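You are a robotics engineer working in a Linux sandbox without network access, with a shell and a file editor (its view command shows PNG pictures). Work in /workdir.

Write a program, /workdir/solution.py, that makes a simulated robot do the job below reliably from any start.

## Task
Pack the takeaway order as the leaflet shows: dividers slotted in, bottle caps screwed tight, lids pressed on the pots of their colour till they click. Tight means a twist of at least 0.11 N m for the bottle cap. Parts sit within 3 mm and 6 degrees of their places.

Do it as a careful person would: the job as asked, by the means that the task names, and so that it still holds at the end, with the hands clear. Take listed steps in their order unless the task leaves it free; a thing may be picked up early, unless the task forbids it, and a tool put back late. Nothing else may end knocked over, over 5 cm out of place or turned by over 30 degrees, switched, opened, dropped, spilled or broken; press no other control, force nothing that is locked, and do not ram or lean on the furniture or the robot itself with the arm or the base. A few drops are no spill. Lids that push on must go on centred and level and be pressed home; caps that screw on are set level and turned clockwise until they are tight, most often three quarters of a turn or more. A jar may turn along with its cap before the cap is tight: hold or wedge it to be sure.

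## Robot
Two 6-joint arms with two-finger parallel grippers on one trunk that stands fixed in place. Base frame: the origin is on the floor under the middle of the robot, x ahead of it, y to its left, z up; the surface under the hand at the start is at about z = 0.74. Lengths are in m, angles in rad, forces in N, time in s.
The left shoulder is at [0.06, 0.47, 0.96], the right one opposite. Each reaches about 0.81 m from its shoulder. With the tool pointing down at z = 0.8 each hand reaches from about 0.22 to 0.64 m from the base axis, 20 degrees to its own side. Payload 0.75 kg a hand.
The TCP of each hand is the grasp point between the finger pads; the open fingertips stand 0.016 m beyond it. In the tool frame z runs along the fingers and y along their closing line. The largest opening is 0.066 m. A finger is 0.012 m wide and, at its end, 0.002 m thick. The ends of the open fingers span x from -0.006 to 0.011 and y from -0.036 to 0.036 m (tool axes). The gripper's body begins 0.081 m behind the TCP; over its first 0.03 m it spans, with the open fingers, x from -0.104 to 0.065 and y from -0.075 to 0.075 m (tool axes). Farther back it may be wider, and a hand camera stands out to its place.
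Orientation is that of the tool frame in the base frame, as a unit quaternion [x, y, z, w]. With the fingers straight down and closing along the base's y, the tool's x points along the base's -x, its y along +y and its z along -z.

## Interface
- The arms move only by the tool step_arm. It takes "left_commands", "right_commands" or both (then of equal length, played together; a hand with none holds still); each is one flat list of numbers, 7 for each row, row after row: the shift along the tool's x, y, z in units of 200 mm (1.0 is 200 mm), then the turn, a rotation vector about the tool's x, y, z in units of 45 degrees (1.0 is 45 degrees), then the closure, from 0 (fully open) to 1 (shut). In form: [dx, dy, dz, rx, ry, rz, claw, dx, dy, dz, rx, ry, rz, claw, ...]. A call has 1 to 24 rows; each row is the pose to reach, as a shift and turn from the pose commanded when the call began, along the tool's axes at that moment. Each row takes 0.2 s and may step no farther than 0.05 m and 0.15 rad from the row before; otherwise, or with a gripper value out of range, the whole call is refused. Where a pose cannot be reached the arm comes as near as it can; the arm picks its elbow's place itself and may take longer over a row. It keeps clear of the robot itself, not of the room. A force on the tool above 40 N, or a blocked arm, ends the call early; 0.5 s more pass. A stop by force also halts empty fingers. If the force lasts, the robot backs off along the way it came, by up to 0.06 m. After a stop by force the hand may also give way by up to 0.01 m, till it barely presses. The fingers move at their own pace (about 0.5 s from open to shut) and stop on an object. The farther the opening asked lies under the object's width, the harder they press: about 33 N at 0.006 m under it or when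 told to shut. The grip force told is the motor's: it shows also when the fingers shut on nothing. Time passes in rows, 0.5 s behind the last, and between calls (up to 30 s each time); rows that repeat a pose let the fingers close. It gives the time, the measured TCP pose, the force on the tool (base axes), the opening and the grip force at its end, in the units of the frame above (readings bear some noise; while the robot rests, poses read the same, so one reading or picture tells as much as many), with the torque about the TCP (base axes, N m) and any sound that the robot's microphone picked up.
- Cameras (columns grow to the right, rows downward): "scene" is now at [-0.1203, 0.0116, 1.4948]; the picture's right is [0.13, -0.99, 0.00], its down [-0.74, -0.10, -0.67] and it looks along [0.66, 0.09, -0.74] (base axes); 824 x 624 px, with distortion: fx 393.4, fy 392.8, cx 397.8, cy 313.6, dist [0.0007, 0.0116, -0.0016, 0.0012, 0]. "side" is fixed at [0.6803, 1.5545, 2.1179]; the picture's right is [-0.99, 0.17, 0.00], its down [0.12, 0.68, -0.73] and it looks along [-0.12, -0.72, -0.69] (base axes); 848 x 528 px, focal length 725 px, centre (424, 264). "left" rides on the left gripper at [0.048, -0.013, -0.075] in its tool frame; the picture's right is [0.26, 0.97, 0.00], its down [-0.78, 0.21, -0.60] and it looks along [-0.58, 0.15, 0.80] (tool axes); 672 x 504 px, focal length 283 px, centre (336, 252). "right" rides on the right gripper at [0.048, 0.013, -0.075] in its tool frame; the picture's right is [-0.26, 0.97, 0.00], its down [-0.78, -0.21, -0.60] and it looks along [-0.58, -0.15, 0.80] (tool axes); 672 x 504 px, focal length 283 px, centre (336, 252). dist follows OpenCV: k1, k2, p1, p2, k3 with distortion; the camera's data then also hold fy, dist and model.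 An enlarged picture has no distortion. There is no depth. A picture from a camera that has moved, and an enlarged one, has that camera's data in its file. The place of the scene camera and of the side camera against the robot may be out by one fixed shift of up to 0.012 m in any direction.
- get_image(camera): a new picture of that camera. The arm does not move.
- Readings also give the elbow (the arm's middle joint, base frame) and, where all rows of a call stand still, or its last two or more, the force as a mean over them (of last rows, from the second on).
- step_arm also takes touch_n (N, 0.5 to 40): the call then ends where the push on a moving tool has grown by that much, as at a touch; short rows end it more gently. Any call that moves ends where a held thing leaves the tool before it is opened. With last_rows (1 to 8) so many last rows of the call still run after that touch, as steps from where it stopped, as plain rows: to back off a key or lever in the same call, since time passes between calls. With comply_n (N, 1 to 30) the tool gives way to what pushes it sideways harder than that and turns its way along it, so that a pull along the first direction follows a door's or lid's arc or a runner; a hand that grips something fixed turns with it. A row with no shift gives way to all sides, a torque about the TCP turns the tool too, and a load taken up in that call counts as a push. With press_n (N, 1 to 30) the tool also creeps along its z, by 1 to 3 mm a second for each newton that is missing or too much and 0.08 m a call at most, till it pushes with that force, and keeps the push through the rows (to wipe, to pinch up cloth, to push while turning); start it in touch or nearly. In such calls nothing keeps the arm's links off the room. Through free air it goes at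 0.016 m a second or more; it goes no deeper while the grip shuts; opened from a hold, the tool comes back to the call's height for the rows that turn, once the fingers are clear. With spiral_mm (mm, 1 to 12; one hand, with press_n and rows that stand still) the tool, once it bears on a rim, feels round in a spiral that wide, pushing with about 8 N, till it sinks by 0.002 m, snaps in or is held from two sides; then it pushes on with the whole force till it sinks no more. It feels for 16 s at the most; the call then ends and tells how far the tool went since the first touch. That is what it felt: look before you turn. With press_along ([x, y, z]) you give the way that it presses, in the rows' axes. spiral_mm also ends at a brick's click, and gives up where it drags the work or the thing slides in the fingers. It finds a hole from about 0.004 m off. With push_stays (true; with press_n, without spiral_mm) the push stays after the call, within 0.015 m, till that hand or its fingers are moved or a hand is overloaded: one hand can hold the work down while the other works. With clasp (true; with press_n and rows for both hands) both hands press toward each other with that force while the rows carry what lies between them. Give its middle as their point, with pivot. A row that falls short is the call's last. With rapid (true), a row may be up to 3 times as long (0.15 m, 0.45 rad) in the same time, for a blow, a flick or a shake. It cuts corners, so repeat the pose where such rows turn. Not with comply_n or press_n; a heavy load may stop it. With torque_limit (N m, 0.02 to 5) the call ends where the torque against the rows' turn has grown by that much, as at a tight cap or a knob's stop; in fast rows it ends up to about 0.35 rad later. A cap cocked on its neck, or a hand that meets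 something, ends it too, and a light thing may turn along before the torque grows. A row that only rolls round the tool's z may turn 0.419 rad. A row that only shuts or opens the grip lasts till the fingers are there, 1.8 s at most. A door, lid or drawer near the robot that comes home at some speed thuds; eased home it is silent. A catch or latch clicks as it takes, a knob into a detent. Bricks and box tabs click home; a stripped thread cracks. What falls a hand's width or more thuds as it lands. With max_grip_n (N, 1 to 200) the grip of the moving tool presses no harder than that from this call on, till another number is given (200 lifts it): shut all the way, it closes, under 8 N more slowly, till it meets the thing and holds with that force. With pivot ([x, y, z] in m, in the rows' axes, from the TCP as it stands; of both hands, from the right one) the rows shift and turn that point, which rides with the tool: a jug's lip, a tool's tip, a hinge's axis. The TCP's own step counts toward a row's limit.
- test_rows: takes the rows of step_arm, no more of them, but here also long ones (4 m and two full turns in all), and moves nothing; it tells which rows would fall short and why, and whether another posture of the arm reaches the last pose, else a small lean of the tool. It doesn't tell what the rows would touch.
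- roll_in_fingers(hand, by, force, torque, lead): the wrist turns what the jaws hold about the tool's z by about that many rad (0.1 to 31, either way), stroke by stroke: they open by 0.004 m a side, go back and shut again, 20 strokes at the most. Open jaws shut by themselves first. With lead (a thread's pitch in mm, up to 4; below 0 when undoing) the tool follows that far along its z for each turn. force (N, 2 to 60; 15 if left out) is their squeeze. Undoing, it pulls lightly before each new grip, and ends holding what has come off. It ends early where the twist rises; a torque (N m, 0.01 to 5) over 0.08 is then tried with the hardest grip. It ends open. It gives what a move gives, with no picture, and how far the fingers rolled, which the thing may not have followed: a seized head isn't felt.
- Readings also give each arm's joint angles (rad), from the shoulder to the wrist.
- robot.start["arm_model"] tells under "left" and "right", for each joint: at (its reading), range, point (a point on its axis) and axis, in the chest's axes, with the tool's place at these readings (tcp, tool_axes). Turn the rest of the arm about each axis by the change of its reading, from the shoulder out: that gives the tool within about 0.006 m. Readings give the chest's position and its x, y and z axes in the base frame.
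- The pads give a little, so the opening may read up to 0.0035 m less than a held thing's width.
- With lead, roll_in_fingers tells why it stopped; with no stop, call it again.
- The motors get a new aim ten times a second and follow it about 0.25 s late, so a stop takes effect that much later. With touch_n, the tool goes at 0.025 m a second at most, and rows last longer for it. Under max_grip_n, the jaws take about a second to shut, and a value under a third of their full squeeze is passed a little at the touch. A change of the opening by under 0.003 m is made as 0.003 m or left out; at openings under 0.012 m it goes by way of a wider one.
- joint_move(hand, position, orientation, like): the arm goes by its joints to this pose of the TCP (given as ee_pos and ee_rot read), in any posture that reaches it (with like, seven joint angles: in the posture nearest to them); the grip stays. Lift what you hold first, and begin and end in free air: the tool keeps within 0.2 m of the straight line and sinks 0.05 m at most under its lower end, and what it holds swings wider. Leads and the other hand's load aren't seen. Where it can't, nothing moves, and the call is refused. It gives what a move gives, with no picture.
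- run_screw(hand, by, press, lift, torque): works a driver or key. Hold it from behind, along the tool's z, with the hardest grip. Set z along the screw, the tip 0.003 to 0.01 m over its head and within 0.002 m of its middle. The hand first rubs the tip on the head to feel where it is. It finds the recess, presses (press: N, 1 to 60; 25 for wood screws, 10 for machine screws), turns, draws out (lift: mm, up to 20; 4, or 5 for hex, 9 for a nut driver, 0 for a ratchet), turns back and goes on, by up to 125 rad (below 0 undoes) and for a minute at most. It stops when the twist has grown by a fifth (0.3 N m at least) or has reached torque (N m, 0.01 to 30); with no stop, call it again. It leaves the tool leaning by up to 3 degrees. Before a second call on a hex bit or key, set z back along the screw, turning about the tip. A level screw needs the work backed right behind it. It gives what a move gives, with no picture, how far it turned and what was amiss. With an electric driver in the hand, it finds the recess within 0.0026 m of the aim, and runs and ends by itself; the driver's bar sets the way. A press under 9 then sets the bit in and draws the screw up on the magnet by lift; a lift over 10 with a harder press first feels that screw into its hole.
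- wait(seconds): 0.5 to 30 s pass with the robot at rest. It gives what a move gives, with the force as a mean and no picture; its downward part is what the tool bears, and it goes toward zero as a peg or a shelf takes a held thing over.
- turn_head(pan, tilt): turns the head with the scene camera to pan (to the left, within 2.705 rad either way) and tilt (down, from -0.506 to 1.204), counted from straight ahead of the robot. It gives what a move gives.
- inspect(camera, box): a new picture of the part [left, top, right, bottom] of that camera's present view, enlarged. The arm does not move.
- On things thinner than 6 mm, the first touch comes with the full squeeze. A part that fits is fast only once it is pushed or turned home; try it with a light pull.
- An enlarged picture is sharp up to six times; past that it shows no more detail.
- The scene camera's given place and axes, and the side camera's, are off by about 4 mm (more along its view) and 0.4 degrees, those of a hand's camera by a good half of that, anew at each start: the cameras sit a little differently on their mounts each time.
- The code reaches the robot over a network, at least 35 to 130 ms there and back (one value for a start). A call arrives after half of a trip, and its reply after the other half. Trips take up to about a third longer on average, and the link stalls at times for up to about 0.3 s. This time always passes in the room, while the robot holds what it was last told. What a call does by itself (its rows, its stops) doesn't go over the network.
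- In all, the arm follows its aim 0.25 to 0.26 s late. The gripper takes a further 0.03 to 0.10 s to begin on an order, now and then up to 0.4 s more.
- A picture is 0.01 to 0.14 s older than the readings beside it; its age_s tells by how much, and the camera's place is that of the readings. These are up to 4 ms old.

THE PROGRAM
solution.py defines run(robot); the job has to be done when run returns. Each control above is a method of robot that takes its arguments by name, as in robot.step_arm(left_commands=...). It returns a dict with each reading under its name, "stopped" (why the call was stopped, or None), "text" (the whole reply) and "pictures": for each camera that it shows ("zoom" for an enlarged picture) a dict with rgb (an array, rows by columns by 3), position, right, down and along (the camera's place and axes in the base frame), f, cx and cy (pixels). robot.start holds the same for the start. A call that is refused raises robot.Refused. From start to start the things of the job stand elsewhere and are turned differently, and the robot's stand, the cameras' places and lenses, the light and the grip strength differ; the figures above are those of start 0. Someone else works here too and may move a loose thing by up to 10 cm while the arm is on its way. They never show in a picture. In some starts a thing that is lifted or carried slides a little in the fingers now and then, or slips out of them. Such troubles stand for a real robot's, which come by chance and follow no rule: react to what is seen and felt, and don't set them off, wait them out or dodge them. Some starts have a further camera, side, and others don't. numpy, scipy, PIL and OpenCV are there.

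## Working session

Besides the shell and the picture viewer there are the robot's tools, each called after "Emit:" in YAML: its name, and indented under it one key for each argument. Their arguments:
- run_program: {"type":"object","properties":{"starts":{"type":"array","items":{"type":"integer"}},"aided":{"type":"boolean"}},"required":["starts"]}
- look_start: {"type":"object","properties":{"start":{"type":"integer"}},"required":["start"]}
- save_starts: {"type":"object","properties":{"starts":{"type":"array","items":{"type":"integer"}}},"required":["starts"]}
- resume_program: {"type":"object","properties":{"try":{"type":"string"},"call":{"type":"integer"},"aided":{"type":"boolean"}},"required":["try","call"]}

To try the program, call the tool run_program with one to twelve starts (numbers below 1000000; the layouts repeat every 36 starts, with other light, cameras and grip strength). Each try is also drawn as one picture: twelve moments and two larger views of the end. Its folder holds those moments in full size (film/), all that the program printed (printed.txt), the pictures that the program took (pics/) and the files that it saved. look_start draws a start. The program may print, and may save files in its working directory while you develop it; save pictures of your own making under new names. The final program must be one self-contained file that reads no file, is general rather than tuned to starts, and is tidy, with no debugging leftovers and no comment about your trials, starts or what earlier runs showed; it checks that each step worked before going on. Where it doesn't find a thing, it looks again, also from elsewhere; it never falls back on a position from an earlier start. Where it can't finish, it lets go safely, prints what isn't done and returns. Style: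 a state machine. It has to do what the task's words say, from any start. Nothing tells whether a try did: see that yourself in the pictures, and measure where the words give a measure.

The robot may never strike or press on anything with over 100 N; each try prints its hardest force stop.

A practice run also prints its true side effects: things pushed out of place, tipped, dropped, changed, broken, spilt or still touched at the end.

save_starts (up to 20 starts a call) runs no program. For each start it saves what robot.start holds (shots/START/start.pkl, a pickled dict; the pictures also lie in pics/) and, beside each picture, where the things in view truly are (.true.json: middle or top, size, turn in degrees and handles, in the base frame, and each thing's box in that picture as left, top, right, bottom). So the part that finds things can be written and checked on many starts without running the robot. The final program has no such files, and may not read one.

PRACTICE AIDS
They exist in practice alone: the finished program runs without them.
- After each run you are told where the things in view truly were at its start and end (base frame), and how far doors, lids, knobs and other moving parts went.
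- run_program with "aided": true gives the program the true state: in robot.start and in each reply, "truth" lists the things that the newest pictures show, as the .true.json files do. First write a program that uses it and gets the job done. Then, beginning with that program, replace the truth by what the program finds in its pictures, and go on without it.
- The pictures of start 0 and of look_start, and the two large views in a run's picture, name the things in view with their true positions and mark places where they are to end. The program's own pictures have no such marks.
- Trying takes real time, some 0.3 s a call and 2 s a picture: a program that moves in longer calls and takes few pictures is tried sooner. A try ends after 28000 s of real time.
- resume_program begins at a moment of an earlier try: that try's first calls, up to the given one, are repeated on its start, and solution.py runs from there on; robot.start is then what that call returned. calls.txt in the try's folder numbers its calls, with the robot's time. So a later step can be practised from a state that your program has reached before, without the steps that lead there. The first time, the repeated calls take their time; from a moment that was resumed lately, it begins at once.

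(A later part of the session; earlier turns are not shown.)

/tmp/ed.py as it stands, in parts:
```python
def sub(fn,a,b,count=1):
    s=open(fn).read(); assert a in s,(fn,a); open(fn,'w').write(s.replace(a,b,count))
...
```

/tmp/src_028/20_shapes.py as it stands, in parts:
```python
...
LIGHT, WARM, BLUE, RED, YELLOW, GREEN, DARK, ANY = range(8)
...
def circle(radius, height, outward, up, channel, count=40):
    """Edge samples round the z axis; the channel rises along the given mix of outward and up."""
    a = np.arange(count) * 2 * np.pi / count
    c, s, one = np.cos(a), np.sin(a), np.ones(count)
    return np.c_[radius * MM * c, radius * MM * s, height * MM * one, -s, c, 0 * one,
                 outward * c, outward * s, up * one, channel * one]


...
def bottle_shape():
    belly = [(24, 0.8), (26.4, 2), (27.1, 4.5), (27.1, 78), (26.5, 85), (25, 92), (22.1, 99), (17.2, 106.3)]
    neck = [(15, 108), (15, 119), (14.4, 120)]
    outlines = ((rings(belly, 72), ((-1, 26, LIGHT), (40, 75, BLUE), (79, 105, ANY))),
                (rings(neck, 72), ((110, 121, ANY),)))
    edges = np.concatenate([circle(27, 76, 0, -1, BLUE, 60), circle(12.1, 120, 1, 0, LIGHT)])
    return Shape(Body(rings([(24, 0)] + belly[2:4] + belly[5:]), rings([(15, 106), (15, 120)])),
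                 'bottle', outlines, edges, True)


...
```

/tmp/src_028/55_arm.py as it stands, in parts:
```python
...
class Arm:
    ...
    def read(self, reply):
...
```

```bash
cd /workdir; cat dev/lib.py dev/harness.py dev/x_run.py dev/show.py dev/resume.py; cat dev/build.sh
```

```text
"""Loads the source modules into one namespace, plus drawing helpers."""
import re, glob, sys, pickle, json, time
from PIL import Image
for _f in sorted(glob.glob(__import__('os').environ.get('SRC','/workdir/src')+'/[0-9]*.py')): exec(compile(open(_f).read(),_f,'exec'))
np.set_printoptions(precision=4, suppress=True, linewidth=200)
def cam_of(pic):
    R=np.stack([pic['right'],pic['down'],pic['along']],1); u,_,v=np.linalg.svd(R)
    return pose(u@v,pic['position'])
def draw_edges(im,view,edges,k=1,col=None):
    off=edges.offsets(view,1.5) if len(edges) else []
    for p,o in zip(edges.pixels,off):
        c=col or ((0,255,0) if abs(o)<0.9 else (255,0,255))
        cv2.circle(im,(int((p[0]*k-.5)*16),int((p[1]*k-.5)*16)),int(11*max(1,k*0.7)),c,-1,cv2.LINE_AA,4)
    return im
def sheet(ims,fn='/tmp/a.png',Wd=2040):
    x=y=h=0; S=Image.new('RGB',(Wd,6000))
    for i in ims:
        if x+i.shape[1]>Wd: x=0;y+=h;h=0
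        S.paste(Image.fromarray(i),(x,y)); x+=i.shape[1]+4; h=max(h,i.shape[0]+4)
    S=S.crop((0,0,Wd,y+h)); S.thumbnail((1500,1300),Image.LANCZOS); S.save(fn)
def label(im,t,y=14,c=(255,255,0)):
    cv2.putText(im,str(t),(3,y),0,0.45,(0,0,0),3); cv2.putText(im,str(t),(3,y),0,0.45,c,1); return im
def plot(series,W=1000,H=230,title='',x=None):
    im=np.full((H,W,3),255,'u1'); lo=min(np.nanmin(s) for s in series); hi=max(np.nanmax(s) for s in series)+1e-9
    for k,s in enumerate(series):
        xs=np.arange(len(s)) if x is None else np.asarray(x); xs=(xs-xs.min())/(np.ptp(xs)+1e-9)
        p=np.c_[60+xs*(W-70),H-8-(np.asarray(s)-lo)/(hi-lo)*(H-16)].astype('i4'); c=[(200,0,0),(0,0,220),(0,150,0),(200,130,0)][k%4]
        if x is None: cv2.polylines(im,[p],False,c,1,cv2.LINE_AA)
        for u in p: cv2.circle(im,tuple(map(int,u)),2,c,-1)
    for t in np.linspace(lo,hi,5): cv2.putText(im,'%.3g'%t,(0,int(H-4-(t-lo)/(hi-lo)*(H-16))),0,0.4,(0,0,0))
    if x is not None: title+=' x %.3g..%.3g'%(np.min(x),np.max(x))
    cv2.putText(im,title,(70,14),0,0.45,(0,0,0)); return im
def unpack(r):
    r=dict(r)
    if r.get('pictures'): r['pictures']={k:{**p,'rgb':cv2.imdecode(np.frombuffer(p['rgb'],'u1'),1)} for k,p in r['pictures'].items()}
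    return r
def load(run):
    import os
    return pickle.load(open(f'/workdir/runs/{run}/log.pkl','rb'))
def qread(r,name):
    side=SIDES[name]; q=np.delete(r[name+'_joint angles'],2); _,_,tool,axes,points=link_poses(side,q); J=np.cross(axes,tool[:3,3]-points).T
    return q+J.T@np.linalg.solve(J@J.T+0.01*np.eye(3),r[name+'_ee_pos']-shoulder(side)-tool[:3,3])
KIND={'takeaway carrier':'carrier','ayran bottle':'bottle','relish pot':'red pot','mustard pot':'yellow pot','herb dip pot':'green pot','wrapped toast':'toast','bottle cap':'cap','red pot lid':'red lid','green pot lid':'green lid','yellow pot lid':'yellow lid'}
class Replay:
    """Feeds logged pictures to a World."""
    def __init__(s,run):
        s.L=load(run)['log']; s.start=unpack(s.L[0][2]); s.w=World(s); s.w.photograph=lambda c,a=None: s.pic; s.i=0
    def steps(s):
        for s.i,(m,k,r) in enumerate(s.L):
            if s.i==0: continue
            if 'left_ee_pos' in r: s.w.read(r)
            if m in('inspect','get_image'):
                s.pic=list(unpack(r)['pictures'].values())[0]; s.truth=r.get('truth')
                yield (s.w.scene if k['camera']=='scene' else s.w.arms[k['camera']=='right'].camera),(None if m=='get_image' else 1)
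def overlay(w,cam,view,pic,k=1):
    im=cv2.resize(pic['rgb'],None,fx=k,fy=k,interpolation=cv2.INTER_CUBIC) if k!=1 else pic['rgb'].copy()
    for t in w.things:
        if t.known:
            e=Edges(view,w.group(cam,[t]),inv(cam.pose)@t.pose); draw_edges(im,view,e,k)
    return im
def vs_truth(w,truth):
    out=[]
    for t in truth:
        kind=KIND.get(t['name'],t['name']); c=[x for x in w.things if x.kind==kind and x.known]
        if not c: out.append((kind,None)); continue
        d=[carry(x.pose,[0,0,x.shape.size[2]/2])-t['centre'] for x in c]; j=int(np.argmin([norm(e) for e in d]))
        out.append((kind,np.r_[d[j]*1000,0 if c[j].shape.round else wrap(yaw_of(c[j].pose)-t['yaw']*DEG,np.pi)/DEG]))
    return out
def seed(w,truth,sig=0.4):
    for t in truth:
        kind=KIND.get(t['name'],t['name']); x=[x for x in w.things if x.kind==kind and not x.known][0]
        x.reset(None,upright([*t['centre'][:2],t['foot_top_z'][0]],0 if x.shape.round else t['yaw']*DEG),sigmas(sig,0.5 if 'div' in kind else 0.1,1 if 'div' in kind else 0.1,0.3)); x.found=True
exec(compile(open('/workdir/dev/harness.py').read(),'harness','exec'))
def cam_before(D,n): return D['log'][n-1-D['first']][1].get('camera')
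def relook(run,n,D=None):
    """Repeats the logged look of call n with the present code."""
    D=D or load(run); _,name,around,kw,data=[l for l in D['looks'] if l[0]==n][0]
    job=thaw(data,None); w=job.world
    for t in w.things:
        if not hasattr(t,'steady'): t.steady=bool(t.fit and t.fit.good) and cam_before(D,n)!=name and D['log'][n-1-D['first']][0] in('inspect','get_image')
    look=w.look; w.look=lambda c,a=None: look(c,a,job.move and job.move.thing)
    r=unpack(D['log'][n-D['first']][2]); pic=list(r['pictures'].values())[0]
    w.photograph=lambda c,a=None: pic; cam=w.scene if name=='scene' else w.arms[name=='right'].camera
    return job,cam,around,pic,r.get('truth')
def show(run,ns,k=1,fn='/tmp/a.png',raw=False):
    D=load(run); ims=[]
    for n in [n for n in ns if any(l[0]==n for l in D['looks'])]:
        job,cam,around,pic,tr=relook(run,n,D); w=job.world; v=w.look(cam,around)
        im=cv2.resize(pic['rgb'],None,fx=k,fy=k,interpolation=cv2.INTER_CUBIC) if raw else overlay(w,cam,v,pic,k)
        ims.append(label(im,'%d %s %s'%(n,cam.name,job.state.name)))
        print(n,' '.join('%s:%d/%d'%(t.kind[:3]+t.kind[-1],t.fit.matched,t.fit.expected) for t in w.things if t.fit),'missing',[t.kind for t in w.things if not t.known])
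    sheet(ims,fn,min(2040,sum(i.shape[1]+4 for i in ims)))


# ---- development harness
import pickle, time, io, base64, zlib, traceback
np.set_printoptions(precision=4, suppress=True, linewidth=200)
RESUME=None
class Recorder:
    def __init__(s, robot):
        s.robot=robot; s.start=robot.start; s.Refused=robot.Refused; s.log=[('start',{},s.pack(robot.start))]; s.truth=robot.start.get('truth'); s.n=0; s.spent=0; s.marks=[]; s.looks=[]; s.notes=[]; s.clock=robot.start.get('clock',0)
    def pack(s,r):
        r=dict(r)
        if r.get('pictures'): r['pictures']={k:{**p,'rgb':cv2.imencode('.png',p['rgb'],[cv2.IMWRITE_PNG_COMPRESSION,1])[1].tobytes()} for k,p in r['pictures'].items()}
        return r
    def __getattr__(s,name):
        f=getattr(s.robot,name)
        def call(**kw):
            t=time.time(); r=f(**kw); s.spent+=time.time()-t; s.n+=1; s.log.append((name,kw,s.pack(r))); s.clock=r.get('clock',s.clock); s.last=r
            if 'truth' in r: s.truth=r['truth']
            return r
        return call
    def save(s,**extra):
        pickle.dump(dict(log=s.log,marks=s.marks,looks=s.looks,notes=s.notes,**extra),open('log.pkl','wb'))
def all_grips(): return {**GRIPS,**{k:v for k,v in globals().items() if isinstance(v,Grip)}}
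def freeze(job):
    names={id(v):('shape',k) for k,v in SHAPES.items()}; names.update({id(v):('grip',k) for k,v in all_grips().items()})
    class P(pickle.Pickler):
        def persistent_id(s,o):
            if o is job.world.robot: return ('robot',0)
            if isinstance(o,type) and globals().get(o.__name__) is o and o.__module__==Job.__module__: return ('class',o.__name__)
            if isinstance(o,State): return ('state',o.name)
            if isinstance(o,Purpose): return ('purpose',o.name)
            return names.get(id(o))
    f=io.BytesIO(); P(f,2).dump(job); return zlib.compress(f.getvalue(),1)
def thaw(data,robot):
    class U(pickle.Unpickler):
        def persistent_load(s,p): return {'robot':lambda k:robot,'shape':SHAPES.get,'class':globals().get,'state':lambda k:State[k],'purpose':lambda k:Purpose[k],'grip':all_grips().get}[p[0]](p[1])
    return U(io.BytesIO(zlib.decompress(data))).load()
def note(job,*a):
    r=job.world.robot; r.notes.append('%4d %6.1f '%(r.n,r.clock)+' '.join(map(str,a)))
def drive(job,stop=lambda job:False):
    r=job.world.robot
    try:
        while job.state is not State.DONE and not stop(job):
            r.marks.append((r.n,job.state.name,freeze(job)))
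            m=job.move; st=job.state
            k=job.troubles; job.step()
            if job.troubles>k: note(job,'TROUBLE')
            m=job.move
            if m and m.thing:
                t=m.thing; extra=''
                if st is State.CHOOSE and m.grasp is not None: extra='%s %s span %.0f cost %.1f lean %.0f off %.0f %s'%(m.purpose.name,m.arm.name,m.span/DEG,m.cost,lean_of(m.grasp@pose(turn(0,np.pi)))/DEG,carry(m.grasp,PAD)[0]/MM,'' if m.slot else 'RELAY')
                elif st is State.GRIP: extra='open %.1f inhand %s'%(m.arm.opening/MM,(to_twist(m.grasp@t.local)/np.repeat([MM,DEG],3)).round(1))
                elif st.name=='TIP': extra='open %.1f'%(m.arm.opening/MM)
                elif st.name in('CARRY','SET','CHECK','SCREW','PRESS','SLANT_IN','BACK_OUT'):
                    e=to_twist(inv(m.target)@t.pose)/np.repeat([MM,DEG],3); extra='err %s'%e.round(1)
                if t.fit and st is not State.CHOOSE: extra+=' fit %d/%d'%(t.fit.matched,t.fit.expected)
                note(job,st.name,t.kind,extra)
            else: note(job,st.name)
    except Exception: print(traceback.format_exc()[-1500:])
    r.marks.append((r.n,job.state.name,freeze(job)))
JOB=[]; _look=World.look
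def logged_look(w,camera,around=None,focus=None):
    if JOB: w.robot.looks.append((w.robot.n+1,camera.name,around,{},freeze(JOB[0])))
    return _look(w,camera,around,focus)
World.look=logged_look
def begin(robot):
    JOB.append(begin2(robot)); return JOB[0]
def begin2(robot):
    robot=Recorder(robot)
    if RESUME:
        robot.n=RESUME[0]; job=thaw(base64.b64decode(RESUME[1]),robot)
        for t in job.world.things: t.steady=getattr(t,'steady',False)
        return job
    return Job(robot)
def finish(job):
    r=job.world.robot; r.save(first=RESUME[0] if RESUME else 0); open('notes.txt','w').write('\n'.join(r.notes)+'\n'); print('calls',r.n,'clock',r.clock,'done',sum(s.done for st in job.steps for s in st))
import re
def tell(job,what,M,push,pic=True):
    w=job.world; r=w.robot.last; a=push.arm; pic=pic and w.robot.truth is not None
    if pic: w.photograph(w.scene,carry(job.move.thing.pose,box((-50,50),(-50,50),(-110,40))))
    T=sorted([t for t in w.robot.truth if 'div' not in t['name'] and norm(np.array(t['centre'][:2])-M[:2,3])<.02],key=lambda t:t['centre'][2]) if pic else []
    note(job,'   ',what,'d',((a.pose@push.frame-job.move.thing.pose)[:3,3]/MM).round(1),'F',a.force.round(),'Tz %.2f'%a.torque[2],(r['stopped'] or '')[:18],
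         'b %s y%.0f t%.0f z%.0f t%.0f rel %.0f'%((np.array(T[0]['centre'])*1e3).astype(int),T[0]['yaw'],T[0]['tilt'],T[1]['centre'][2]*1e3,T[1]['tilt'],(T[1]['yaw']-T[0]['yaw'])%360) if len(T)==2 else '',*[l[:90] for l in r['text'].split('\n') if not re.match('left|right|chest|head|clock|stopped',l)])

KIND={'takeaway carrier':'carrier','ayran bottle':'bottle','relish pot':'red pot','mustard pot':'yellow pot','herb dip pot':'green pot','wrapped toast':'toast','bottle cap':'cap','red pot lid':'red lid','green pot lid':'green lid','yellow pot lid':'yellow lid'}
def judge(job):
    """True misses at the end, in an aided run."""
    w=job.world
    if w.robot.truth is None: return
    T={}
    for cam in w.cameras:
        w.photograph(cam)
        for t in w.robot.truth: T[t['name'],tuple(t['centre'])]=t
    T=list(T.values()); c=[t for t in T if 'carrier' in t['name']][0]
    C=upright([*c['centre'][:2],TABLE],yaw_of(w.carrier.pose)+wrap(c['yaw']*DEG-yaw_of(w.carrier.pose),np.pi)); out=[]
    for s in job.slots:
        if not s.thing: continue
        M=C@(s.below.place if s.below else np.eye(4))@s.place
        own=[t for t in T if KIND.get(t['name'],t['name'])==s.kind]
        if not own: continue
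        t=min(own,key=lambda t:norm(t['centre'][:2]-M[:2,3])); d=norm(t['centre'][:2]-M[:2,3])/MM
        yaw=0 if SHAPES[s.kind].round else wrap(t['yaw']*DEG-yaw_of(M),np.pi)/DEG
        out.append('%s%.1f%s%s%s'%(s.kind[0]+s.kind[-1],d,'/y%.0f'%yaw if abs(yaw)>1.5 else '','/t%.0f'%t['tilt'] if t['tilt']>1 else '','/z%.0f'%((t['foot_top_z'][0]-M[2,3])/MM) if abs(t['foot_top_z'][0]-M[2,3])>1.2*MM else ''))
    print('true',' '.join(out))
def run(robot):
    job=begin(robot); drive(job,lambda j: j.world.robot.n>globals().get('STOP',1e9) or j.troubles>globals().get('MOST',8) or all(s.done for st in j.steps[:globals().get('UNTIL',99)] for s in st) and 'UNTIL' in globals() and j.state is State.CHOOSE); judge(job); finish(job)
exec(open('/workdir/dev/lib.py').read())
a=[x for x in sys.argv[2:] if x[0]!='-']; o=[x for x in sys.argv[2:] if x[0]=='-']
if not a: print([(l[0],l[1][0]) for l in load(sys.argv[1])['looks']])
else: show(sys.argv[1],list(map(int,a)),2 if '-2' in o else 1,raw='-r' in o)
"""resume.py RUN CALL [STATE]: writes /tmp/resume.py with the job as it was after that call."""
import sys,pickle,base64
D=pickle.load(open(f'/workdir/runs/{sys.argv[1]}/log.pkl','rb')); n=int(sys.argv[2])
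m=[m for m in D['marks'] if m[0]==n and (len(sys.argv)<4 or m[1]==sys.argv[3])][0]
open('/tmp/resume.py','w').write('RESUME=(%d,%r)\n'%(n,base64.b64encode(m[2]).decode())); print(m[1],len(m[2]))
#!/bin/bash
# build.sh [extra files]: solution.py = src + extra
cd /workdir; cat src/[0-9]*.py "$@" > solution.py; python3 -m py_compile solution.py && wc -l solution.py
```

```bash
cd /workdir; export OMP_NUM_THREADS=1 OPENBLAS_NUM_THREADS=1; grep -n "cap" runs/028_start123/notes.txt | sed -n 1,80p | cut -c1-150; ls runs/028_start123; cat dev/calls.py
```

```text
115: 432  508.8 CHOOSE cap BRING left span 0 cost 5.5 lean 43 off 0 
116: 435  515.8 APPROACH cap  fit 57/63
117: 443  522.1 GRIP cap open 35.7 inhand [ 0.6 -0.1  1.4 -0.  -0.4 -0. ] fit 47/60
118: 447  528.0 CARRY cap err [-1.  -0.2 18.7 -0.2 -0.2 -0.2] fit 54/61
119: 456  536.6 SET cap err [ 2.1  0.3  1.9 -0.  -0.8 -0.3] fit 54/61
120: 458  538.5 RELEASE cap  fit 54/61
121: 459  538.5 CHECK cap err [-0.   0.   0.  -0.3 -0.3 -0.1] fit 54/69
122: 459  538.5 CHOOSE cap SCREW right span 105 cost 4.9 lean 36 off 0 
123: 465  554.3 APPROACH cap  fit 57/68
124: 479  573.8 SCREW cap err [   0.1    0.    -0.2   -0.7    0.2 -142.3] fit 52/68
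125: 481  576.0 RELEASE cap  fit 52/68
126: 482  576.0 CHECK cap err [   0.     0.    -1.3   -0.3    0.3 -142.4] fit 58/69
127: 482  576.0 CHOOSE cap SCREW right span 105 cost 4.9 lean 36 off 0 
128: 487  584.4 APPROACH cap  fit 59/68
129: 496  599.0 SCREW cap err [  -0.1    0.    -1.2   -0.2    0.1 -142.4] fit 56/67
130: 498  601.3 RELEASE cap  fit 56/67
131: 499  601.3 CHECK cap err [  -0.1   -0.    -2.2    0.6    0.5 -142.3] fit 61/69
132: 499  601.3 CHOOSE cap SCREW right span 105 cost 4.9 lean 36 off 0 
133: 502  608.6 APPROACH cap  fit 56/67
134: 516  628.6 SCREW cap err [  -0.1   -0.    -2.2    0.6    0.1 -142.4] fit 58/67
135: 518  630.5 RELEASE cap  fit 58/67
136: 519  630.5 CHECK cap err [  -0.1    0.    -2.9    1.1   -2.1 -142.3] fit 58/69
137: 519  630.5 CHOOSE cap SCREW right span 105 cost 4.9 lean 36 off 0 
138: 525  640.4 APPROACH cap  fit 58/69
139: 537  657.9 SCREW cap err [  -0.1   -0.1   -2.9    1.1   -1.5 -142.4] fit 59/69
140: 539  660.3 RELEASE cap  fit 59/69
141: 540  660.3 CHECK cap err [  -0.1   -0.1   -3.4    1.7   -1.4 -142.3] fit 61/69
142: 540  660.3 CHOOSE cap SCREW right span 90 cost 5.0 lean 29 off 0 
143: 545  669.5 APPROACH cap  fit 63/69
144: 557  686.5 SCREW cap err [   0.1   -0.2   -3.9    0.7   -0.8 -135. ] fit 60/68
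145: 559  688.6 RELEASE cap  fit 60/68
146: 560  688.6 CHECK cap err [   0.3   -0.3   -4.7    1.5   -0.6 -135.1] fit 60/69
147: 560  688.6 CHOOSE cap SCREW right span 45 cost 8.7 lean 22 off 0 
148: 563  694.6 APPROACH cap  fit 62/70
149: 574  709.4 SCREW cap err [   0.4   -0.2   -4.7    0.7   -0.3 -112.4] fit 59/69
150: 576  711.5 RELEASE cap  fit 59/69
151: 577  711.5 CHECK cap err [   0.4   -0.1   -5.2    0.6    1.2 -112.4] fit 64/70
152: 577  711.5 CHOOSE cap SCREW right span 45 cost 8.7 lean 22 off 0 
153: 580  716.4 APPROACH cap  fit 63/70
154: 592  731.4 SCREW cap err [   0.4   -0.2   -5.3   -0.3    0.9 -112.3] fit 60/70
155: 594  733.5 RELEASE cap  fit 60/70
156: 595  733.5 CHECK cap err [  -0.    -0.    -4.5   -0.3   -0.3 -113.1] fit 60/69
163: 619  755.2 CHOOSE cap BRING left span 0 cost 2.9 lean 29 off 0 
164: 623  768.3 APPROACH cap  fit 61/69
165: 629  773.5 GRIP cap open 36.1 inhand [-1.8  0.1  0.9 -0.3  0.1 -0. ] fit 45/63
166: 638  785.1 CARRY cap err [ 2.6 -0.9 22.  -0.2 -0.5  0.1] fit 39/53
167: 652  798.1 SET cap err [ 7.2 -0.5  7.1  0.1 -1.3 -0.4] fit 39/53
168: 655  800.3 BACK_OUT cap err [12.6 -0.1 20.8  0.5 -0.3  0. ] fit 36/54
169: 655  800.3 CHOOSE cap BRING left span 0 cost 1.1 lean 29 off 1 
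170: 660  804.5 CARRY cap err [-0.8  0.9 20.4  0.   0.4 -0.4] fit 43/56
171: 667  810.7 SET cap err [-0.1  0.1 -0.2 -0.  -0.1  0.2] fit 43/56
172: 669  812.9 RELEASE cap  fit 43/56
173: 670  812.9 CHECK cap err [-0.   0.   0.1 -0.3 -0.1 -0. ] fit 54/69
174: 670  812.9 CHOOSE cap SCREW right span 142 cost 3.2 lean 22 off 0 
175: 676  828.6 APPROACH cap  fit 58/70
176: 689  845.9 SCREW cap err [   0.    -0.    -0.2   -0.7    0.4 -172.5] fit 61/67
177: 691  848.0 RELEASE cap  fit 61/67
178: 692  848.0 CHECK cap err [   0.     0.1   -0.9   -0.5    1.4 -172.5] fit 59/70
179: 692  848.0 CHOOSE cap SCREW right span 142 cost 3.2 lean 22 off 0 
180: 696  858.0 APPROACH cap  fit 58/70
181: 707  873.8 SCREW cap err [  -0.1   -0.    -1.5   -0.8    0.7 -172.6] fit 62/68
182: 709  875.9 RELEASE cap  fit 62/68
183: 710  875.9 CHECK cap err [  -0.     0.    -2.4    0.1    1.9 -172.4] fit 62/70
184: 710  875.9 CHOOSE cap SCREW right span 142 cost 3.2 lean 22 off 0 
185: 714  885.9 APPROACH cap  fit 65/70
186: 726  902.9 SCREW cap err [  -0.1   -0.    -2.7   -0.3    1.2 -172.5] fit 58/69
187: 728  904.8 RELEASE cap  fit 58/69
188: 729  904.8 CHECK cap err [  -0.2    0.    -3.8   -0.6    2.2 -172.4] fit 63/70
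189: 729  904.8 CHOOSE cap SCREW right span 90 cost 4.3 lean 15 off 0 
190: 732  912.3 APPROACH cap  fit 64/70
191: 743  927.4 SCREW cap err [  -0.     0.    -3.9   -0.9    1.2 -142.5] fit 64/70
192: 745  929.5 RELEASE cap  fit 64/70
193: 746  929.5 CHECK cap err [  -0.    -0.    -4.8    0.8    1.8 -142.7] fit 63/70
194: 746  929.5 CHOOSE cap SCREW right span 45 cost 8.2 lean 15 off 0 
195: 749  935.4 APPROACH cap  fit 66/70
196: 759  946.2 SCREW cap err [   0.1   -0.    -4.8   -0.5    1.4 -119.9] fit 63/70
197: 761  948.2 RELEASE cap  fit 63/70
198: 762  948.2 CHECK cap err [   0.1   -0.    -5.    -0.6    1.4 -120. ] fit 67/70
199: 762  948.2 CHOOSE cap SCREW right span 45 cost 8.2 lean 15 off 0 
200: 765  951.8 APPROACH cap  fit 67/70
calls.txt
film
film.png
log.pkl
notes.txt
pics
printed.txt
solution.py
"""calls.py RUN A B: readings of the calls A..B, in mm."""
exec(open('/workdir/dev/lib.py').read())
D=load(sys.argv[1]); a,b=int(sys.argv[2]),int(sys.argv[3]); prev=None
for n in range(a,b+1):
    if n-D['first']>=len(D['log']): break
    m,k,r=D['log'][n-D['first']]
    if 'left_ee_pos' not in r: print(n,m,k['camera']); continue
    s='left' if 'left_commands' in k or k.get('hand')=='left' else 'right'; c=np.reshape(k.get(s+'_commands',[0]*7),(-1,7))
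    R=Rotation.from_quat(r[s+'_ee_rot']).as_matrix()
    print(n,s[0],len(c),'cmd',(R@c[-1,:3]*200).round(1),'%.0f'%(c[-1,5]*45),'pos',(np.array(r[s+'_ee_pos'])*1000).round(1),'F',np.round(r[s+'_contact_force'],1),'Tz %.2f'%r[s+'_ft_torque'][2],'w %.1f/%.0f'%(r[s+'_grip_width']*1000,r[s+'_grip_force']),r['stopped'] or '',{x:v for x,v in k.items() if 'comm' not in x} or '',{x:v for x,v in r.items() if not re.match('left|right|chest|head|truth|pictures|text|clock|stopped',x)} or '')
```

```bash
cd /workdir; export OMP_NUM_THREADS=1 OPENBLAS_NUM_THREADS=1; python3 dev/calls.py 028_start123 750 785 | cut -c1-190; echo; python3 dev/calls.py 028_start123 563 596 | cut -c1-190
```

```text
750 r 2 cmd [ -1.9  -2.1 -34.5] 0 pos [476.6 -37.2 892.6] F [1.3 1.1 4.1] Tz 0.02 w 53.8/0   
751 get_image right
752 r 2 cmd [ -1.1   0.7 -18. ] -0 pos [475.8 -38.3 874. ] F [1.5 1.9 4.6] Tz -0.01 w 53.8/0   
753 r 1 cmd [0. 0. 0.] -0 pos [474.9 -38.4 871.2] F [-9.  -9.3  0.8] Tz -0.02 w 35.7/32  {'max_grip_n': 60} 
754 r 2 cmd [ -3.5  -6.7 -11.9] 0 pos [474.9 -38.9 871. ] F [5.9 7.4 9.5] Tz -0.02 w 35.7/33   
755 r 2 cmd [ -3.5  -3.7 -12.2] 0 pos [474.5 -39.9 870.9] F [10.7 10.6 17.4] Tz 0.06 w 35.7/33   
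756 r 2 cmd [ -3.3  -3.  -12. ] 0 pos [473.9 -40.4 870.7] F [-1.3 -0.7 21.8] Tz 0.01 w 35.7/33   
757 r 1 cmd [ 0.2  0.6 -1.9] -0 pos [473.8 -41.1 868. ] F [-3.  -3.5 21.6] Tz 0.02 w 36.1/33   
758 r 8 cmd [1.1 8.1 1.7] 43 pos [472.4 -40.4 866. ] F [-6.9 -6.7  0.1] Tz 0.01 w 35.0/31 stopped in row 4 (right hand): the torque grew by the amount asked; the commanded pose is now the me
759 r 1 cmd [-0.  0. -0.] 0 pos [472.4 -40.4 866.1] F [-6.4 -6.6 -0.2] Tz 0.00 w 35.0/30   
760 r 1 cmd [-0.  0. -0.] -0 pos [471.9 -40.  866.1] F [-4.9 -4.9 -0.5] Tz 0.02 w 49.9/0   
761 r 3 cmd [ 1.9  0.8 45.1] 0 pos [471.6 -40.4 894.1] F [ 2.9  3.  -7. ] Tz 0.00 w 49.9/0   
762 get_image right
763 r 2 cmd [-0.1 -0.1 11.8] 0 pos [471.8 -41.1 906.1] F [ 1.2  1.2 -6.8] Tz -0.03 w 53.8/0   
764 r 4 cmd [  1.1   0.5 -20.3] -13 pos [474.3 -38.5 910.4] F [-1.8 -1.7  3. ] Tz 0.05 w 53.8/0   
765 get_image right
766 r 2 cmd [ -0.6   1.1 -20.6] -0 pos [477.2 -37.8 891.7] F [2.1 1.4 4.7] Tz 0.02 w 53.8/0   
767 get_image right
768 r 2 cmd [ -1.8   0.6 -17.6] 0 pos [474.7 -39.1 872.9] F [1.1 1.6 5.1] Tz 0.00 w 53.8/0   
769 r 1 cmd [-0.  0. -0.] 0 pos [474.5 -38.5 871.6] F [ 0.  -1.9  4.3] Tz 0.03 w 35.9/34  {'max_grip_n': 60} 
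770 r 2 cmd [ -2.7  -7.3 -12.3] 0 pos [473.8 -40.  871.6] F [-4.6 -6.2  8.1] Tz -0.03 w 35.9/34   
771 r 2 cmd [ -3.1  -3.  -12. ] 0 pos [473.8 -39.9 871.4] F [-3.4 -2.2 16.2] Tz -0.01 w 35.9/33   
772 r 2 cmd [ -3.1  -3.  -12.1] 0 pos [473.2 -40.4 870.3] F [-4.2 -4.5 22.1] Tz 0.01 w 35.9/33   
773 r 1 cmd [ 0.4  0.6 -2.7] 0 pos [473.5 -40.2 866.3] F [ 6.7  6.7 25.1] Tz -0.06 w 36.3/33   
774 r 8 cmd [ 4.3  5.2 -0.1] 44 pos [471.1 -35.8 863. ] F [-9.1 -9.6 20. ] Tz 0.21 w 35.0/30  {'torque_limit': 0.165} 
775 r 6 cmd [ 6.9  7.8 41.7] -1 pos [469.5 -35.8 863.6] F [-2.6 -2.7 -1.6] Tz 0.01 w 35.0/31   
776 r 1 cmd [-0. -0.  0.] -0 pos [469.7 -36.2 863.9] F [-7.6 -8.6 -2.7] Tz 0.00 w 49.9/0   
777 r 3 cmd [ 0.8  1.4 45. ] 0 pos [469.9 -35.2 895.1] F [ 0.8  1.8 -6.3] Tz 0.04 w 49.9/0   
778 get_image right
779 r 2 cmd [ 0.2  0.3 21.5] 0 pos [469.3 -34.7 915.5] F [ 2.2  2.6 -7.3] Tz 0.04 w 46.9/0   
780 r 6 cmd [ 2.3 -1.7 -2.3] -20 pos [473.4 -36.9 918.3] F [15.7 17.3  0.2] Tz -0.01 w 46.9/0   
781 get_image right
782 r 1 cmd [ -4.2  -0.2 -26.8] -0 pos [474.1 -37.  911.7] F [ 0.8 -0.4  3.5] Tz -0.01 w 46.9/0   
783 get_image right
784 r 2 cmd [ -2.1   1.  -18.8] 0 pos [471.8 -35.8 892. ] F [1.7 1.5 4.6] Tz -0.01 w 46.9/0   
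785 get_image right

563 get_image right
564 r 2 cmd [ -2.5   4.3 -17.7] -0 pos [538.4 -41.3 888.9] F [3.8 2.7 4.5] Tz 0.07 w 53.6/0   
565 get_image right
566 r 2 cmd [  1.   -0.7 -16.5] -0 pos [538.3 -40.4 870.6] F [2.5 2.5 3.7] Tz 0.04 w 53.6/0   
567 r 1 cmd [ 3.  -1.4  4.7] 0 pos [537.8 -40.6 872. ] F [-18.1 -15.3   0.2] Tz -0.05 w 53.6/0   
568 r 1 cmd [-0. -0. -0.] 0 pos [538.7 -41.1 871.7] F [-3.8 -3.1  2.4] Tz 0.04 w 35.2/33  {'max_grip_n': 60} 
569 r 3 cmd [ -7.6  -4.7 -18.8] 0 pos [538.6 -41.3 871.4] F [ 9.8  8.1 10.2] Tz -0.05 w 35.2/33   
570 r 2 cmd [ -3.9  -3.9 -14.4] 0 pos [537.6 -42.4 871.4] F [11.3  7.9 17.3] Tz 0.04 w 35.2/33   
571 r 2 cmd [ -3.4  -3.2 -14.1] 0 pos [536.8 -43.5 871.3] F [-7.8 -5.9 19.9] Tz -0.06 w 35.2/33   
572 r 1 cmd [ 0.6  0.9 -2.1] -0 pos [536.8 -43.6 871.2] F [-5.8 -5.9 22.3] Tz 0.00 w 35.2/33   
573 r 9 cmd [4.5 7.7 4.9] 42 pos [535.8 -38.7 871. ] F [-13.3 -15.1  20.9] Tz 0.19 w 35.2/32  {'torque_limit': 0.11} 
574 r 7 cmd [ 9.5  4.7 51.8] -0 pos [535.6 -38.5 872. ] F [6.7 7.5 0.7] Tz -0.07 w 35.2/33   
575 r 1 cmd [0. 0. 0.] -0 pos [535.5 -38.5 872. ] F [7.6 7.5 0.9] Tz -0.01 w 50.1/0   
576 r 3 cmd [ 0.9  1.5 45.7] 0 pos [535.1 -39.4 902.1] F [ 1.5  2.6 -6.2] Tz 0.02 w 50.1/0   
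577 get_image right
578 r 2 cmd [-0.1 -0.4  9.3] 0 pos [533.9 -38.7 912.2] F [ 2.2  3.4 -7.8] Tz 0.03 w 54.1/0   
579 r 11 cmd [  4.5  -2.7 -25.8] -41 pos [538.6 -41.1 911. ] F [3.7 3.  4.1] Tz -0.02 w 54.1/0   
580 get_image right
581 r 2 cmd [ -3.3   1.9 -20.4] -0 pos [537.1 -40.5 892.1] F [1.5 0.5 4.5] Tz 0.05 w 54.1/0   
582 get_image right
583 r 2 cmd [  2.2  -2.7 -17.8] 0 pos [535.6 -40.3 875. ] F [2.5 2.1 3.6] Tz 0.06 w 54.1/0   
584 r 1 cmd [ 1.8 -1.6 -0.2] 0 pos [536.3 -42.4 870. ] F [-12.4 -11.    0.5] Tz 0.00 w 54.1/0   
585 r 1 cmd [ 2.5  4.  21.8] -0 pos [537.1 -41.  874. ] F [22.1 18.7 -0.5] Tz 0.02 w 54.1/0   
586 r 1 cmd [ 0. -0.  0.] -0 pos [535.7 -41.9 874. ] F [-2.8 -0.6 -0.3] Tz -0.05 w 35.9/34  {'max_grip_n': 60} 
587 r 5 cmd [-10.2  -8.3 -35.9] 0 pos [535.9 -42.8 873.6] F [-0.7 -0.1 10.1] Tz -0.02 w 35.9/33   
588 r 2 cmd [ -4.1  -3.4 -14.5] 0 pos [536.1 -42.6 873.2] F [11.1  8.1 20.6] Tz 0.07 w 35.9/33   
589 r 2 cmd [ -4.3  -3.5 -14.4] 0 pos [534.5 -44.2 872. ] F [-5.3 -3.5 21.7] Tz -0.08 w 35.9/34   
590 r 1 cmd [ 0.1  0.8 -3.2] 0 pos [535.2 -43.6 870.7] F [ 4.5  4.1 25.2] Tz 0.07 w 35.9/33   
591 r 9 cmd [3.5 8.3 3.3] 42 pos [530.5 -40.3 864.3] F [-11.1 -13.   20.6] Tz 0.23 w 35.2/31  {'torque_limit': 0.165} 
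592 r 6 cmd [10.8  5.  45.5] -0 pos [531.4 -39.3 865.2] F [-12.6 -13.2   0.6] Tz 0.01 w 35.2/31   
593 r 1 cmd [0. 0. 0.] 0 pos [531.5 -39.1 865.4] F [-11.1 -12.4  -1.1] Tz -0.03 w 50.1/0   
594 r 3 cmd [ 0.8  1.4 45.7] 0 pos [531.3 -39.7 894.4] F [ 0.7  0.8 -7. ] Tz 0.02 w 50.1/0   
595 get_image right
596 r 3 cmd [ 0.  -0.5 22.6] -0 pos [532.  -39.6 923.4] F [ 1.5  1.7 -3.4] Tz 0.00 w 47.1/0   
```

```bash
cd /workdir; export OMP_NUM_THREADS=1 OPENBLAS_NUM_THREADS=1; ls runs | awk -F_ '{print $1}' | uniq -c | tr '\n' ' '; python3 dev/tight.py $(ls runs | grep -E '^02[5-7]') 2>&1 | awk '{print}' | grep -v "L0 S 5[34][0-9] b-\?[0-9]* z108.0$" | cut -c1-200
```

```text
      1 002       1 003       1 004       1 005       4 006       1 007       6 008       2 009       2 010       1 011       2 012       2 013       2 014       1 015       1 016       1 017       1 018       1 019       2 020       5 021      12 022      10 023       1 025      12 026       8 027      10 028 
start37 slot10  | L0 ....SSS 533 b56 z108.0
start37 slot8  | L0 ....SSS 535 b18 z108.0
start37 slot9  | L0 ....S. 540 b61 z108.0 | L0 SSS 540 b23 z108.0
start38 slot10  | L0 ....S. 531 b73 z108.0 | L0 SSS 540 b-1 z108.0
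start38 slot9  | L0 ....SSS 533 b21 z108.0
start38 slot8  | L0 ....SSS 531 b42 z108.0
start39 slot9     | L36 .. 437 b2 z109.0 | L36 .. 524 b1 z108.0 | L36 SS 541 b68 z108.0 | L36 .. 541 b98 z108.0 | L36 SS. 541 b69 z108.0 | L36 .S 541 b87 z108.0 | L36 SS 541 b80 z108.0
start39 slot10     | L36 .. 500 b13 z108.0 | L29 .. 539 b48 z108.0 | L29 .. 539 b91 z108.0 | L36 S. 539 b80 z108.0 | L36 S. 540 b92 z108.0 | L36 S. 539 b97 z108.0 | L29 .. 539 b84 z108.0 | L36 SS. 539
start40 slot8  | L0 ....S. 533 b73 z108.0 | L0 SSS 540 b8 z108.0
start40 slot10    | L29 .. 444 b0 z109.0 | L29 .. 540 b16 z108.0 | L29 S. 540 b88 z108.0 | L29 .S 540 b91 z108.0 | L29 S.S 540 b94 z108.0 | L29 .SS 540 b87 z108.0 | L29 .SS 540 b87 z108.0 | L29 S 540 
start40 slot9   | L8 ... 473 b1 z109.0 | L8 .SSS 540 b24 z108.0
start41 slot9  | L0 ....S. 530 b76 z108.0 | L0 SSS 539 b27 z108.0
start41 slot8  | L0 ....SSS 539 b36 z108.0
start41 slot10  | L0 ....SSS 531 b23 z108.0
start42 slot9    | L29 .. 462 b4 z109.0 | L29 .SS 540 b35 z108.0 | L29 .S. 540 b119 z108.0 | L29 .S. 540 b125 z108.0 | L29 SSS 540 b114 z108.0
start42 slot10   | L15 ... 519 b1 z108.0 | L8 SS.SS.S 540 b134 z108.0 | L8 S.SSS 540 b86 z108.0
start42 slot8   | L8 ... 469 b1 z109.0 | L15 ..SS 540 b61 z108.0 | L8 S 540 b10 z108.0

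start45 slot9  | L0 ..... 526 b49 z108.0 | L0 SSS 539 b57 z108.0
start45 slot10  | L0 ...SS.S 531 b81 z108.0 | L0 SS 538 b25 z108.0
start45 slot8  | L0 ...... 534 b91 z108.0 | L0 S.SSS 540 b140 z108.0
start50 slot9  | L0 ....S. 528 b56 z108.0 | L0 SSS 540 b14 z108.0
start50 slot8  | L0 ....SSS 534 b30 z108.0
start50 slot10  | L0 ..... 528 b55 z108.0 | L0 SSS 540 b36 z108.0

start52 slot10    | L22 .. 463 b5 z109.0 | L22 .SSS 540 b15 z108.0
start52 slot9  | L0 ...SSS 533 b43 z108.0
start53 slot10   | L15 ... 439 b6 z109.0 | L15 ..S 535 b27 z108.0 | L15 SS 536 b23 z108.0
start53 slot9  | L0 ....SSS 534 b71 z108.0
start53 slot8  | L0 ....SSS 532 b17 z108.0
start73 slot10  | L8 .... 505 b2 z108.0 | L8 . 540 b6 z108.0 | L8 S 539 b1 z108.0 | L8 . 539 b43 z108.0 | L8 S 539 b4 z108.0
start75 slot9     | L36 .. 481 b4 z109.0 | L29 . 516 b2 z108.0 | L29 . 541 b23 z108.0 | L22 S 540 b-1 z108.0
start75 slot10    | L36 .. 439 b3 z109.0 | L22 .. 505 b1 z108.0 | L22 . 540 b6 z108.0 | L22 . 541 b34 z108.0
start75 slot8    | L22 ... 483 b2 z109.0 | L15 . 529 b0 z108.0 | L15 S 533 b0 z108.0 | L15 S 533 b0 z108.0
start76 slot10    | L29 .. 467 b3 z109.0 | L22 . 504 b0 z108.0 | L15 . 539 b10 z108.0 | L15 S 539 b1 z108.0 | L15 S 540 b0 z108.0
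start76 slot9   | L8 ... 509 b2 z108.0 | L8 S 541 b11 z108.0 | L8 S 541 b1 z108.0
start78 slot9    | L29 .. 463 b7 z109.0 | L15 . 500 b1 z108.0 | L15 . 538 b6 z108.0 | L15 S 539 b0 z108.0 | L15 . 539 b32 z108.0
start78 slot10    
start78 slot8   | L15 ... 465 b2 z109.0 | L8 . 510 b0 z108.0 | L8 . 540 b14 z108.0 | L8 S 540 b-2 z108.0
start80 slot10  | L0 ...... 490 b2 z109.0 | L8 . 529 b1 z108.0 | L8 S 531 b-1 z108.0 | L8 S 533 b0 z108.0
start80 slot8     | L29 .. 505 b1 z108.0 | L22 . 541 b10 z108.0 | L22 . 540 b37 z108.0 | L22 . 540 b44 z108.0
start80 slot9    | L22 .. 482 b5 z109.0 | L15 . 521 b0 z108.0 | L15 S 524 b-1 z108.0 | L15 . 539 b28 z108.0
start87 slot10     | L36 .. 437 b3 z109.0 | L29 .. 504 b1 z108.0 | L29 . 540 b9 z108.0 | L29 S 540 b1 z108.0 | L29 S 540 b2 z108.0
start87 slot9    | L22 .. 470 b3 z109.0 | L15 . 507 b0 z108.0 | L15 . 541 b2 z108.0 | L15 . 541 b32 z108.0 | L15 . 541 b35 z108.0 | L15 . 541 b44 z108.0 | L15 S 541 b7 z108.0 | L15 S 542 b0 z108.0
start87 slot8  | L8 .... 510 b3 z108.0 | L8 . 539 b8 z108.0 | L8 . 540 b28 z108.0 | L8 S 540 b0 z108.0 | L8 . 539 b30 z108.0 | L8 . 540 b30 z108.0 | L8 S 540 b-1 z108.0
start88 slot10    | L22 .. 468 b6 z109.0 | L15 . 506 b0 z108.0 | L15 . 540 b10 z108.0 | L15 S 541 b1 z108.0
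start88 slot9  | L8 .... 507 b3 z108.0 | L8 S 538 b4 z108.0 | L8 S 538 b-1 z108.0
start89 slot10   | L15 ... 483 b2 z109.0 | L8 . 512 b1 z108.0 | L8 . 540 b22 z108.0 | L8 S 540 b-2 z108.0 | L8 . 540 b35 z108.0
```

```bash
cd /workdir; export OMP_NUM_THREADS=1 OPENBLAS_NUM_THREADS=1; exec 2>&1; python3 - <<'E'
exec(open('/tmp/ed.py').read())
sub('src/20_shapes.py',"circle(12.1, 120, 1, 0, LIGHT)","circle(12.1, 120, -1, 0, DARK)")
E
grep -n "bottle\|TROUBLE" runs/028_start123/notes.txt | sed -n 1,60p | cut -c1-130; python3 dev/show.py 028_start123 265 317 386 399
```

```text
58: 262  293.4 CHOOSE bottle BRING left span 0 cost 4.4 lean 43 off 0 
59: 265  299.5 TROUBLE
60: 265  299.5 APPROACH bottle 
61: 267  301.6 RECOVER bottle 
62: 275  308.1 SURVEY bottle  fit 44/70
63: 275  308.1 ARRANGE bottle  fit 44/70
64: 275  308.1 CHOOSE bottle BRING left span 0 cost 4.7 lean 43 off 0 
65: 278  319.9 TROUBLE
66: 278  319.9 APPROACH bottle 
67: 280  321.7 RECOVER bottle 
68: 288  328.2 SURVEY bottle  fit 45/70
69: 288  328.2 ARRANGE bottle  fit 45/70
70: 288  328.2 CHOOSE bottle BRING left span 0 cost 4.9 lean 43 off 0 
71: 291  339.3 TROUBLE
72: 291  339.3 APPROACH bottle 
73: 293  341.0 RECOVER bottle 
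74: 301  347.6 SURVEY bottle  fit 48/72
75: 301  347.6 ARRANGE bottle  fit 48/72
76: 301  347.6 CHOOSE bottle BRING left span 0 cost 5.0 lean 43 off 0 
77: 304  358.8 TROUBLE
78: 304  358.8 APPROACH bottle 
79: 306  360.9 RECOVER bottle 
80: 314  367.5 SURVEY bottle  fit 44/70
81: 314  367.5 ARRANGE bottle  fit 44/70
82: 314  367.5 CHOOSE bottle BRING left span 0 cost 4.8 lean 43 off 0 
83: 317  377.4 TROUBLE
84: 317  377.4 APPROACH bottle  fit 11/16
85: 319  379.1 RECOVER bottle  fit 11/16
86: 327  385.7 SURVEY bottle  fit 47/70
87: 327  385.7 ARRANGE bottle  fit 47/70
88: 327  385.7 CHOOSE bottle BRING left span 0 cost 5.7 lean 43 off 0 
89: 329  393.2 APPROACH bottle  fit 99/115
90: 338  402.1 GRIP bottle open 52.9 inhand [-2.1  0.1 -0.2 -0.1  1.   0. ] fit 70/97
91: 346  410.1 CARRY bottle err [ 2.1 -1.2 50.2 -0.4 -0.4  0.3] fit 65/104
92: 352  416.9 SET bottle err [ 0.1  0.6 -0.1  0.1 -0.1 -0.2] fit 65/104
93: 354  419.2 RELEASE bottle  fit 65/104
94: 355  419.2 CHECK bottle err [-0.4  0.1 -0.1 -0.3  0.5 -0.1] fit 39/49
95: 355  419.2 CHOOSE bottle BRING left span 0 cost 2.6 lean 29 off 0 
96: 360  426.8 APPROACH bottle  fit 127/155
97: 368  434.9 GRIP bottle open 52.9 inhand [-2.4  0.2  0.5  0.   1.  -0. ] fit 110/141
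98: 372  443.5 CARRY bottle err [ 0.5  3.6 48.4  0.5  0.  -0.2] fit 83/130
99: 380  451.8 SET bottle err [ 0.3  0.4  0.2  0.1 -0.1  0.2] fit 83/130
100: 382  454.1 RELEASE bottle  fit 83/130
101: 383  454.1 CHECK bottle err [ 0.8  0.5 -0.  -0.1 -0.1 -0. ] fit 78/105
102: 383  454.1 CHOOSE bottle BRING left span 0 cost 3.3 lean 36 off 0 
103: 386  459.1 TROUBLE
104: 386  459.1 APPROACH bottle  fit 11/21
105: 388  460.8 RECOVER bottle  fit 11/21
106: 396  467.3 SURVEY bottle  fit 41/61
107: 396  467.3 ARRANGE bottle  fit 41/61
108: 396  467.3 CHOOSE bottle BRING left span 0 cost 3.5 lean 36 off 0 
109: 401  479.6 APPROACH bottle  fit 23/34
110: 407  485.9 GRIP bottle open 53.1 inhand [ 0.7 -0.3  1.5 -0.3 -0.3 -0. ] fit 67/78
111: 419  496.1 CARRY bottle err [ 0.  -0.7 45.4  0.1  0.2 -0.2] fit 54/72
112: 429  506.5 SET bottle err [ 0.1 -0.5  3.8 -0.1 -0.2  0.1] fit 54/72
113: 431  508.8 RELEASE bottle  fit 54/72
114: 432  508.8 CHECK bottle err [ 0.9  0.9 -0.1  0.6 -0.   0.1] fit 43/64
157: 595  733.5 CHOOSE bottle NUDGE right span 0 cost 1.3 lean 22 off 0 
158: 598  737.5 APPROACH bottle  fit 101/134
159: 604  743.2 GRIP bottle open 35.4 inhand [-1.7  0.2  0.8  0.1  0.8 -0. ] fit 83/133
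265 bote:46/48 missing []
317 carr:43/46 lonr:27/27 bote:52/57 redt:35/36 yelt:42/49 gret:32/35 toat:64/66 missing []
386 bote:55/62 missing []
399 bote:53/59 missing []
```

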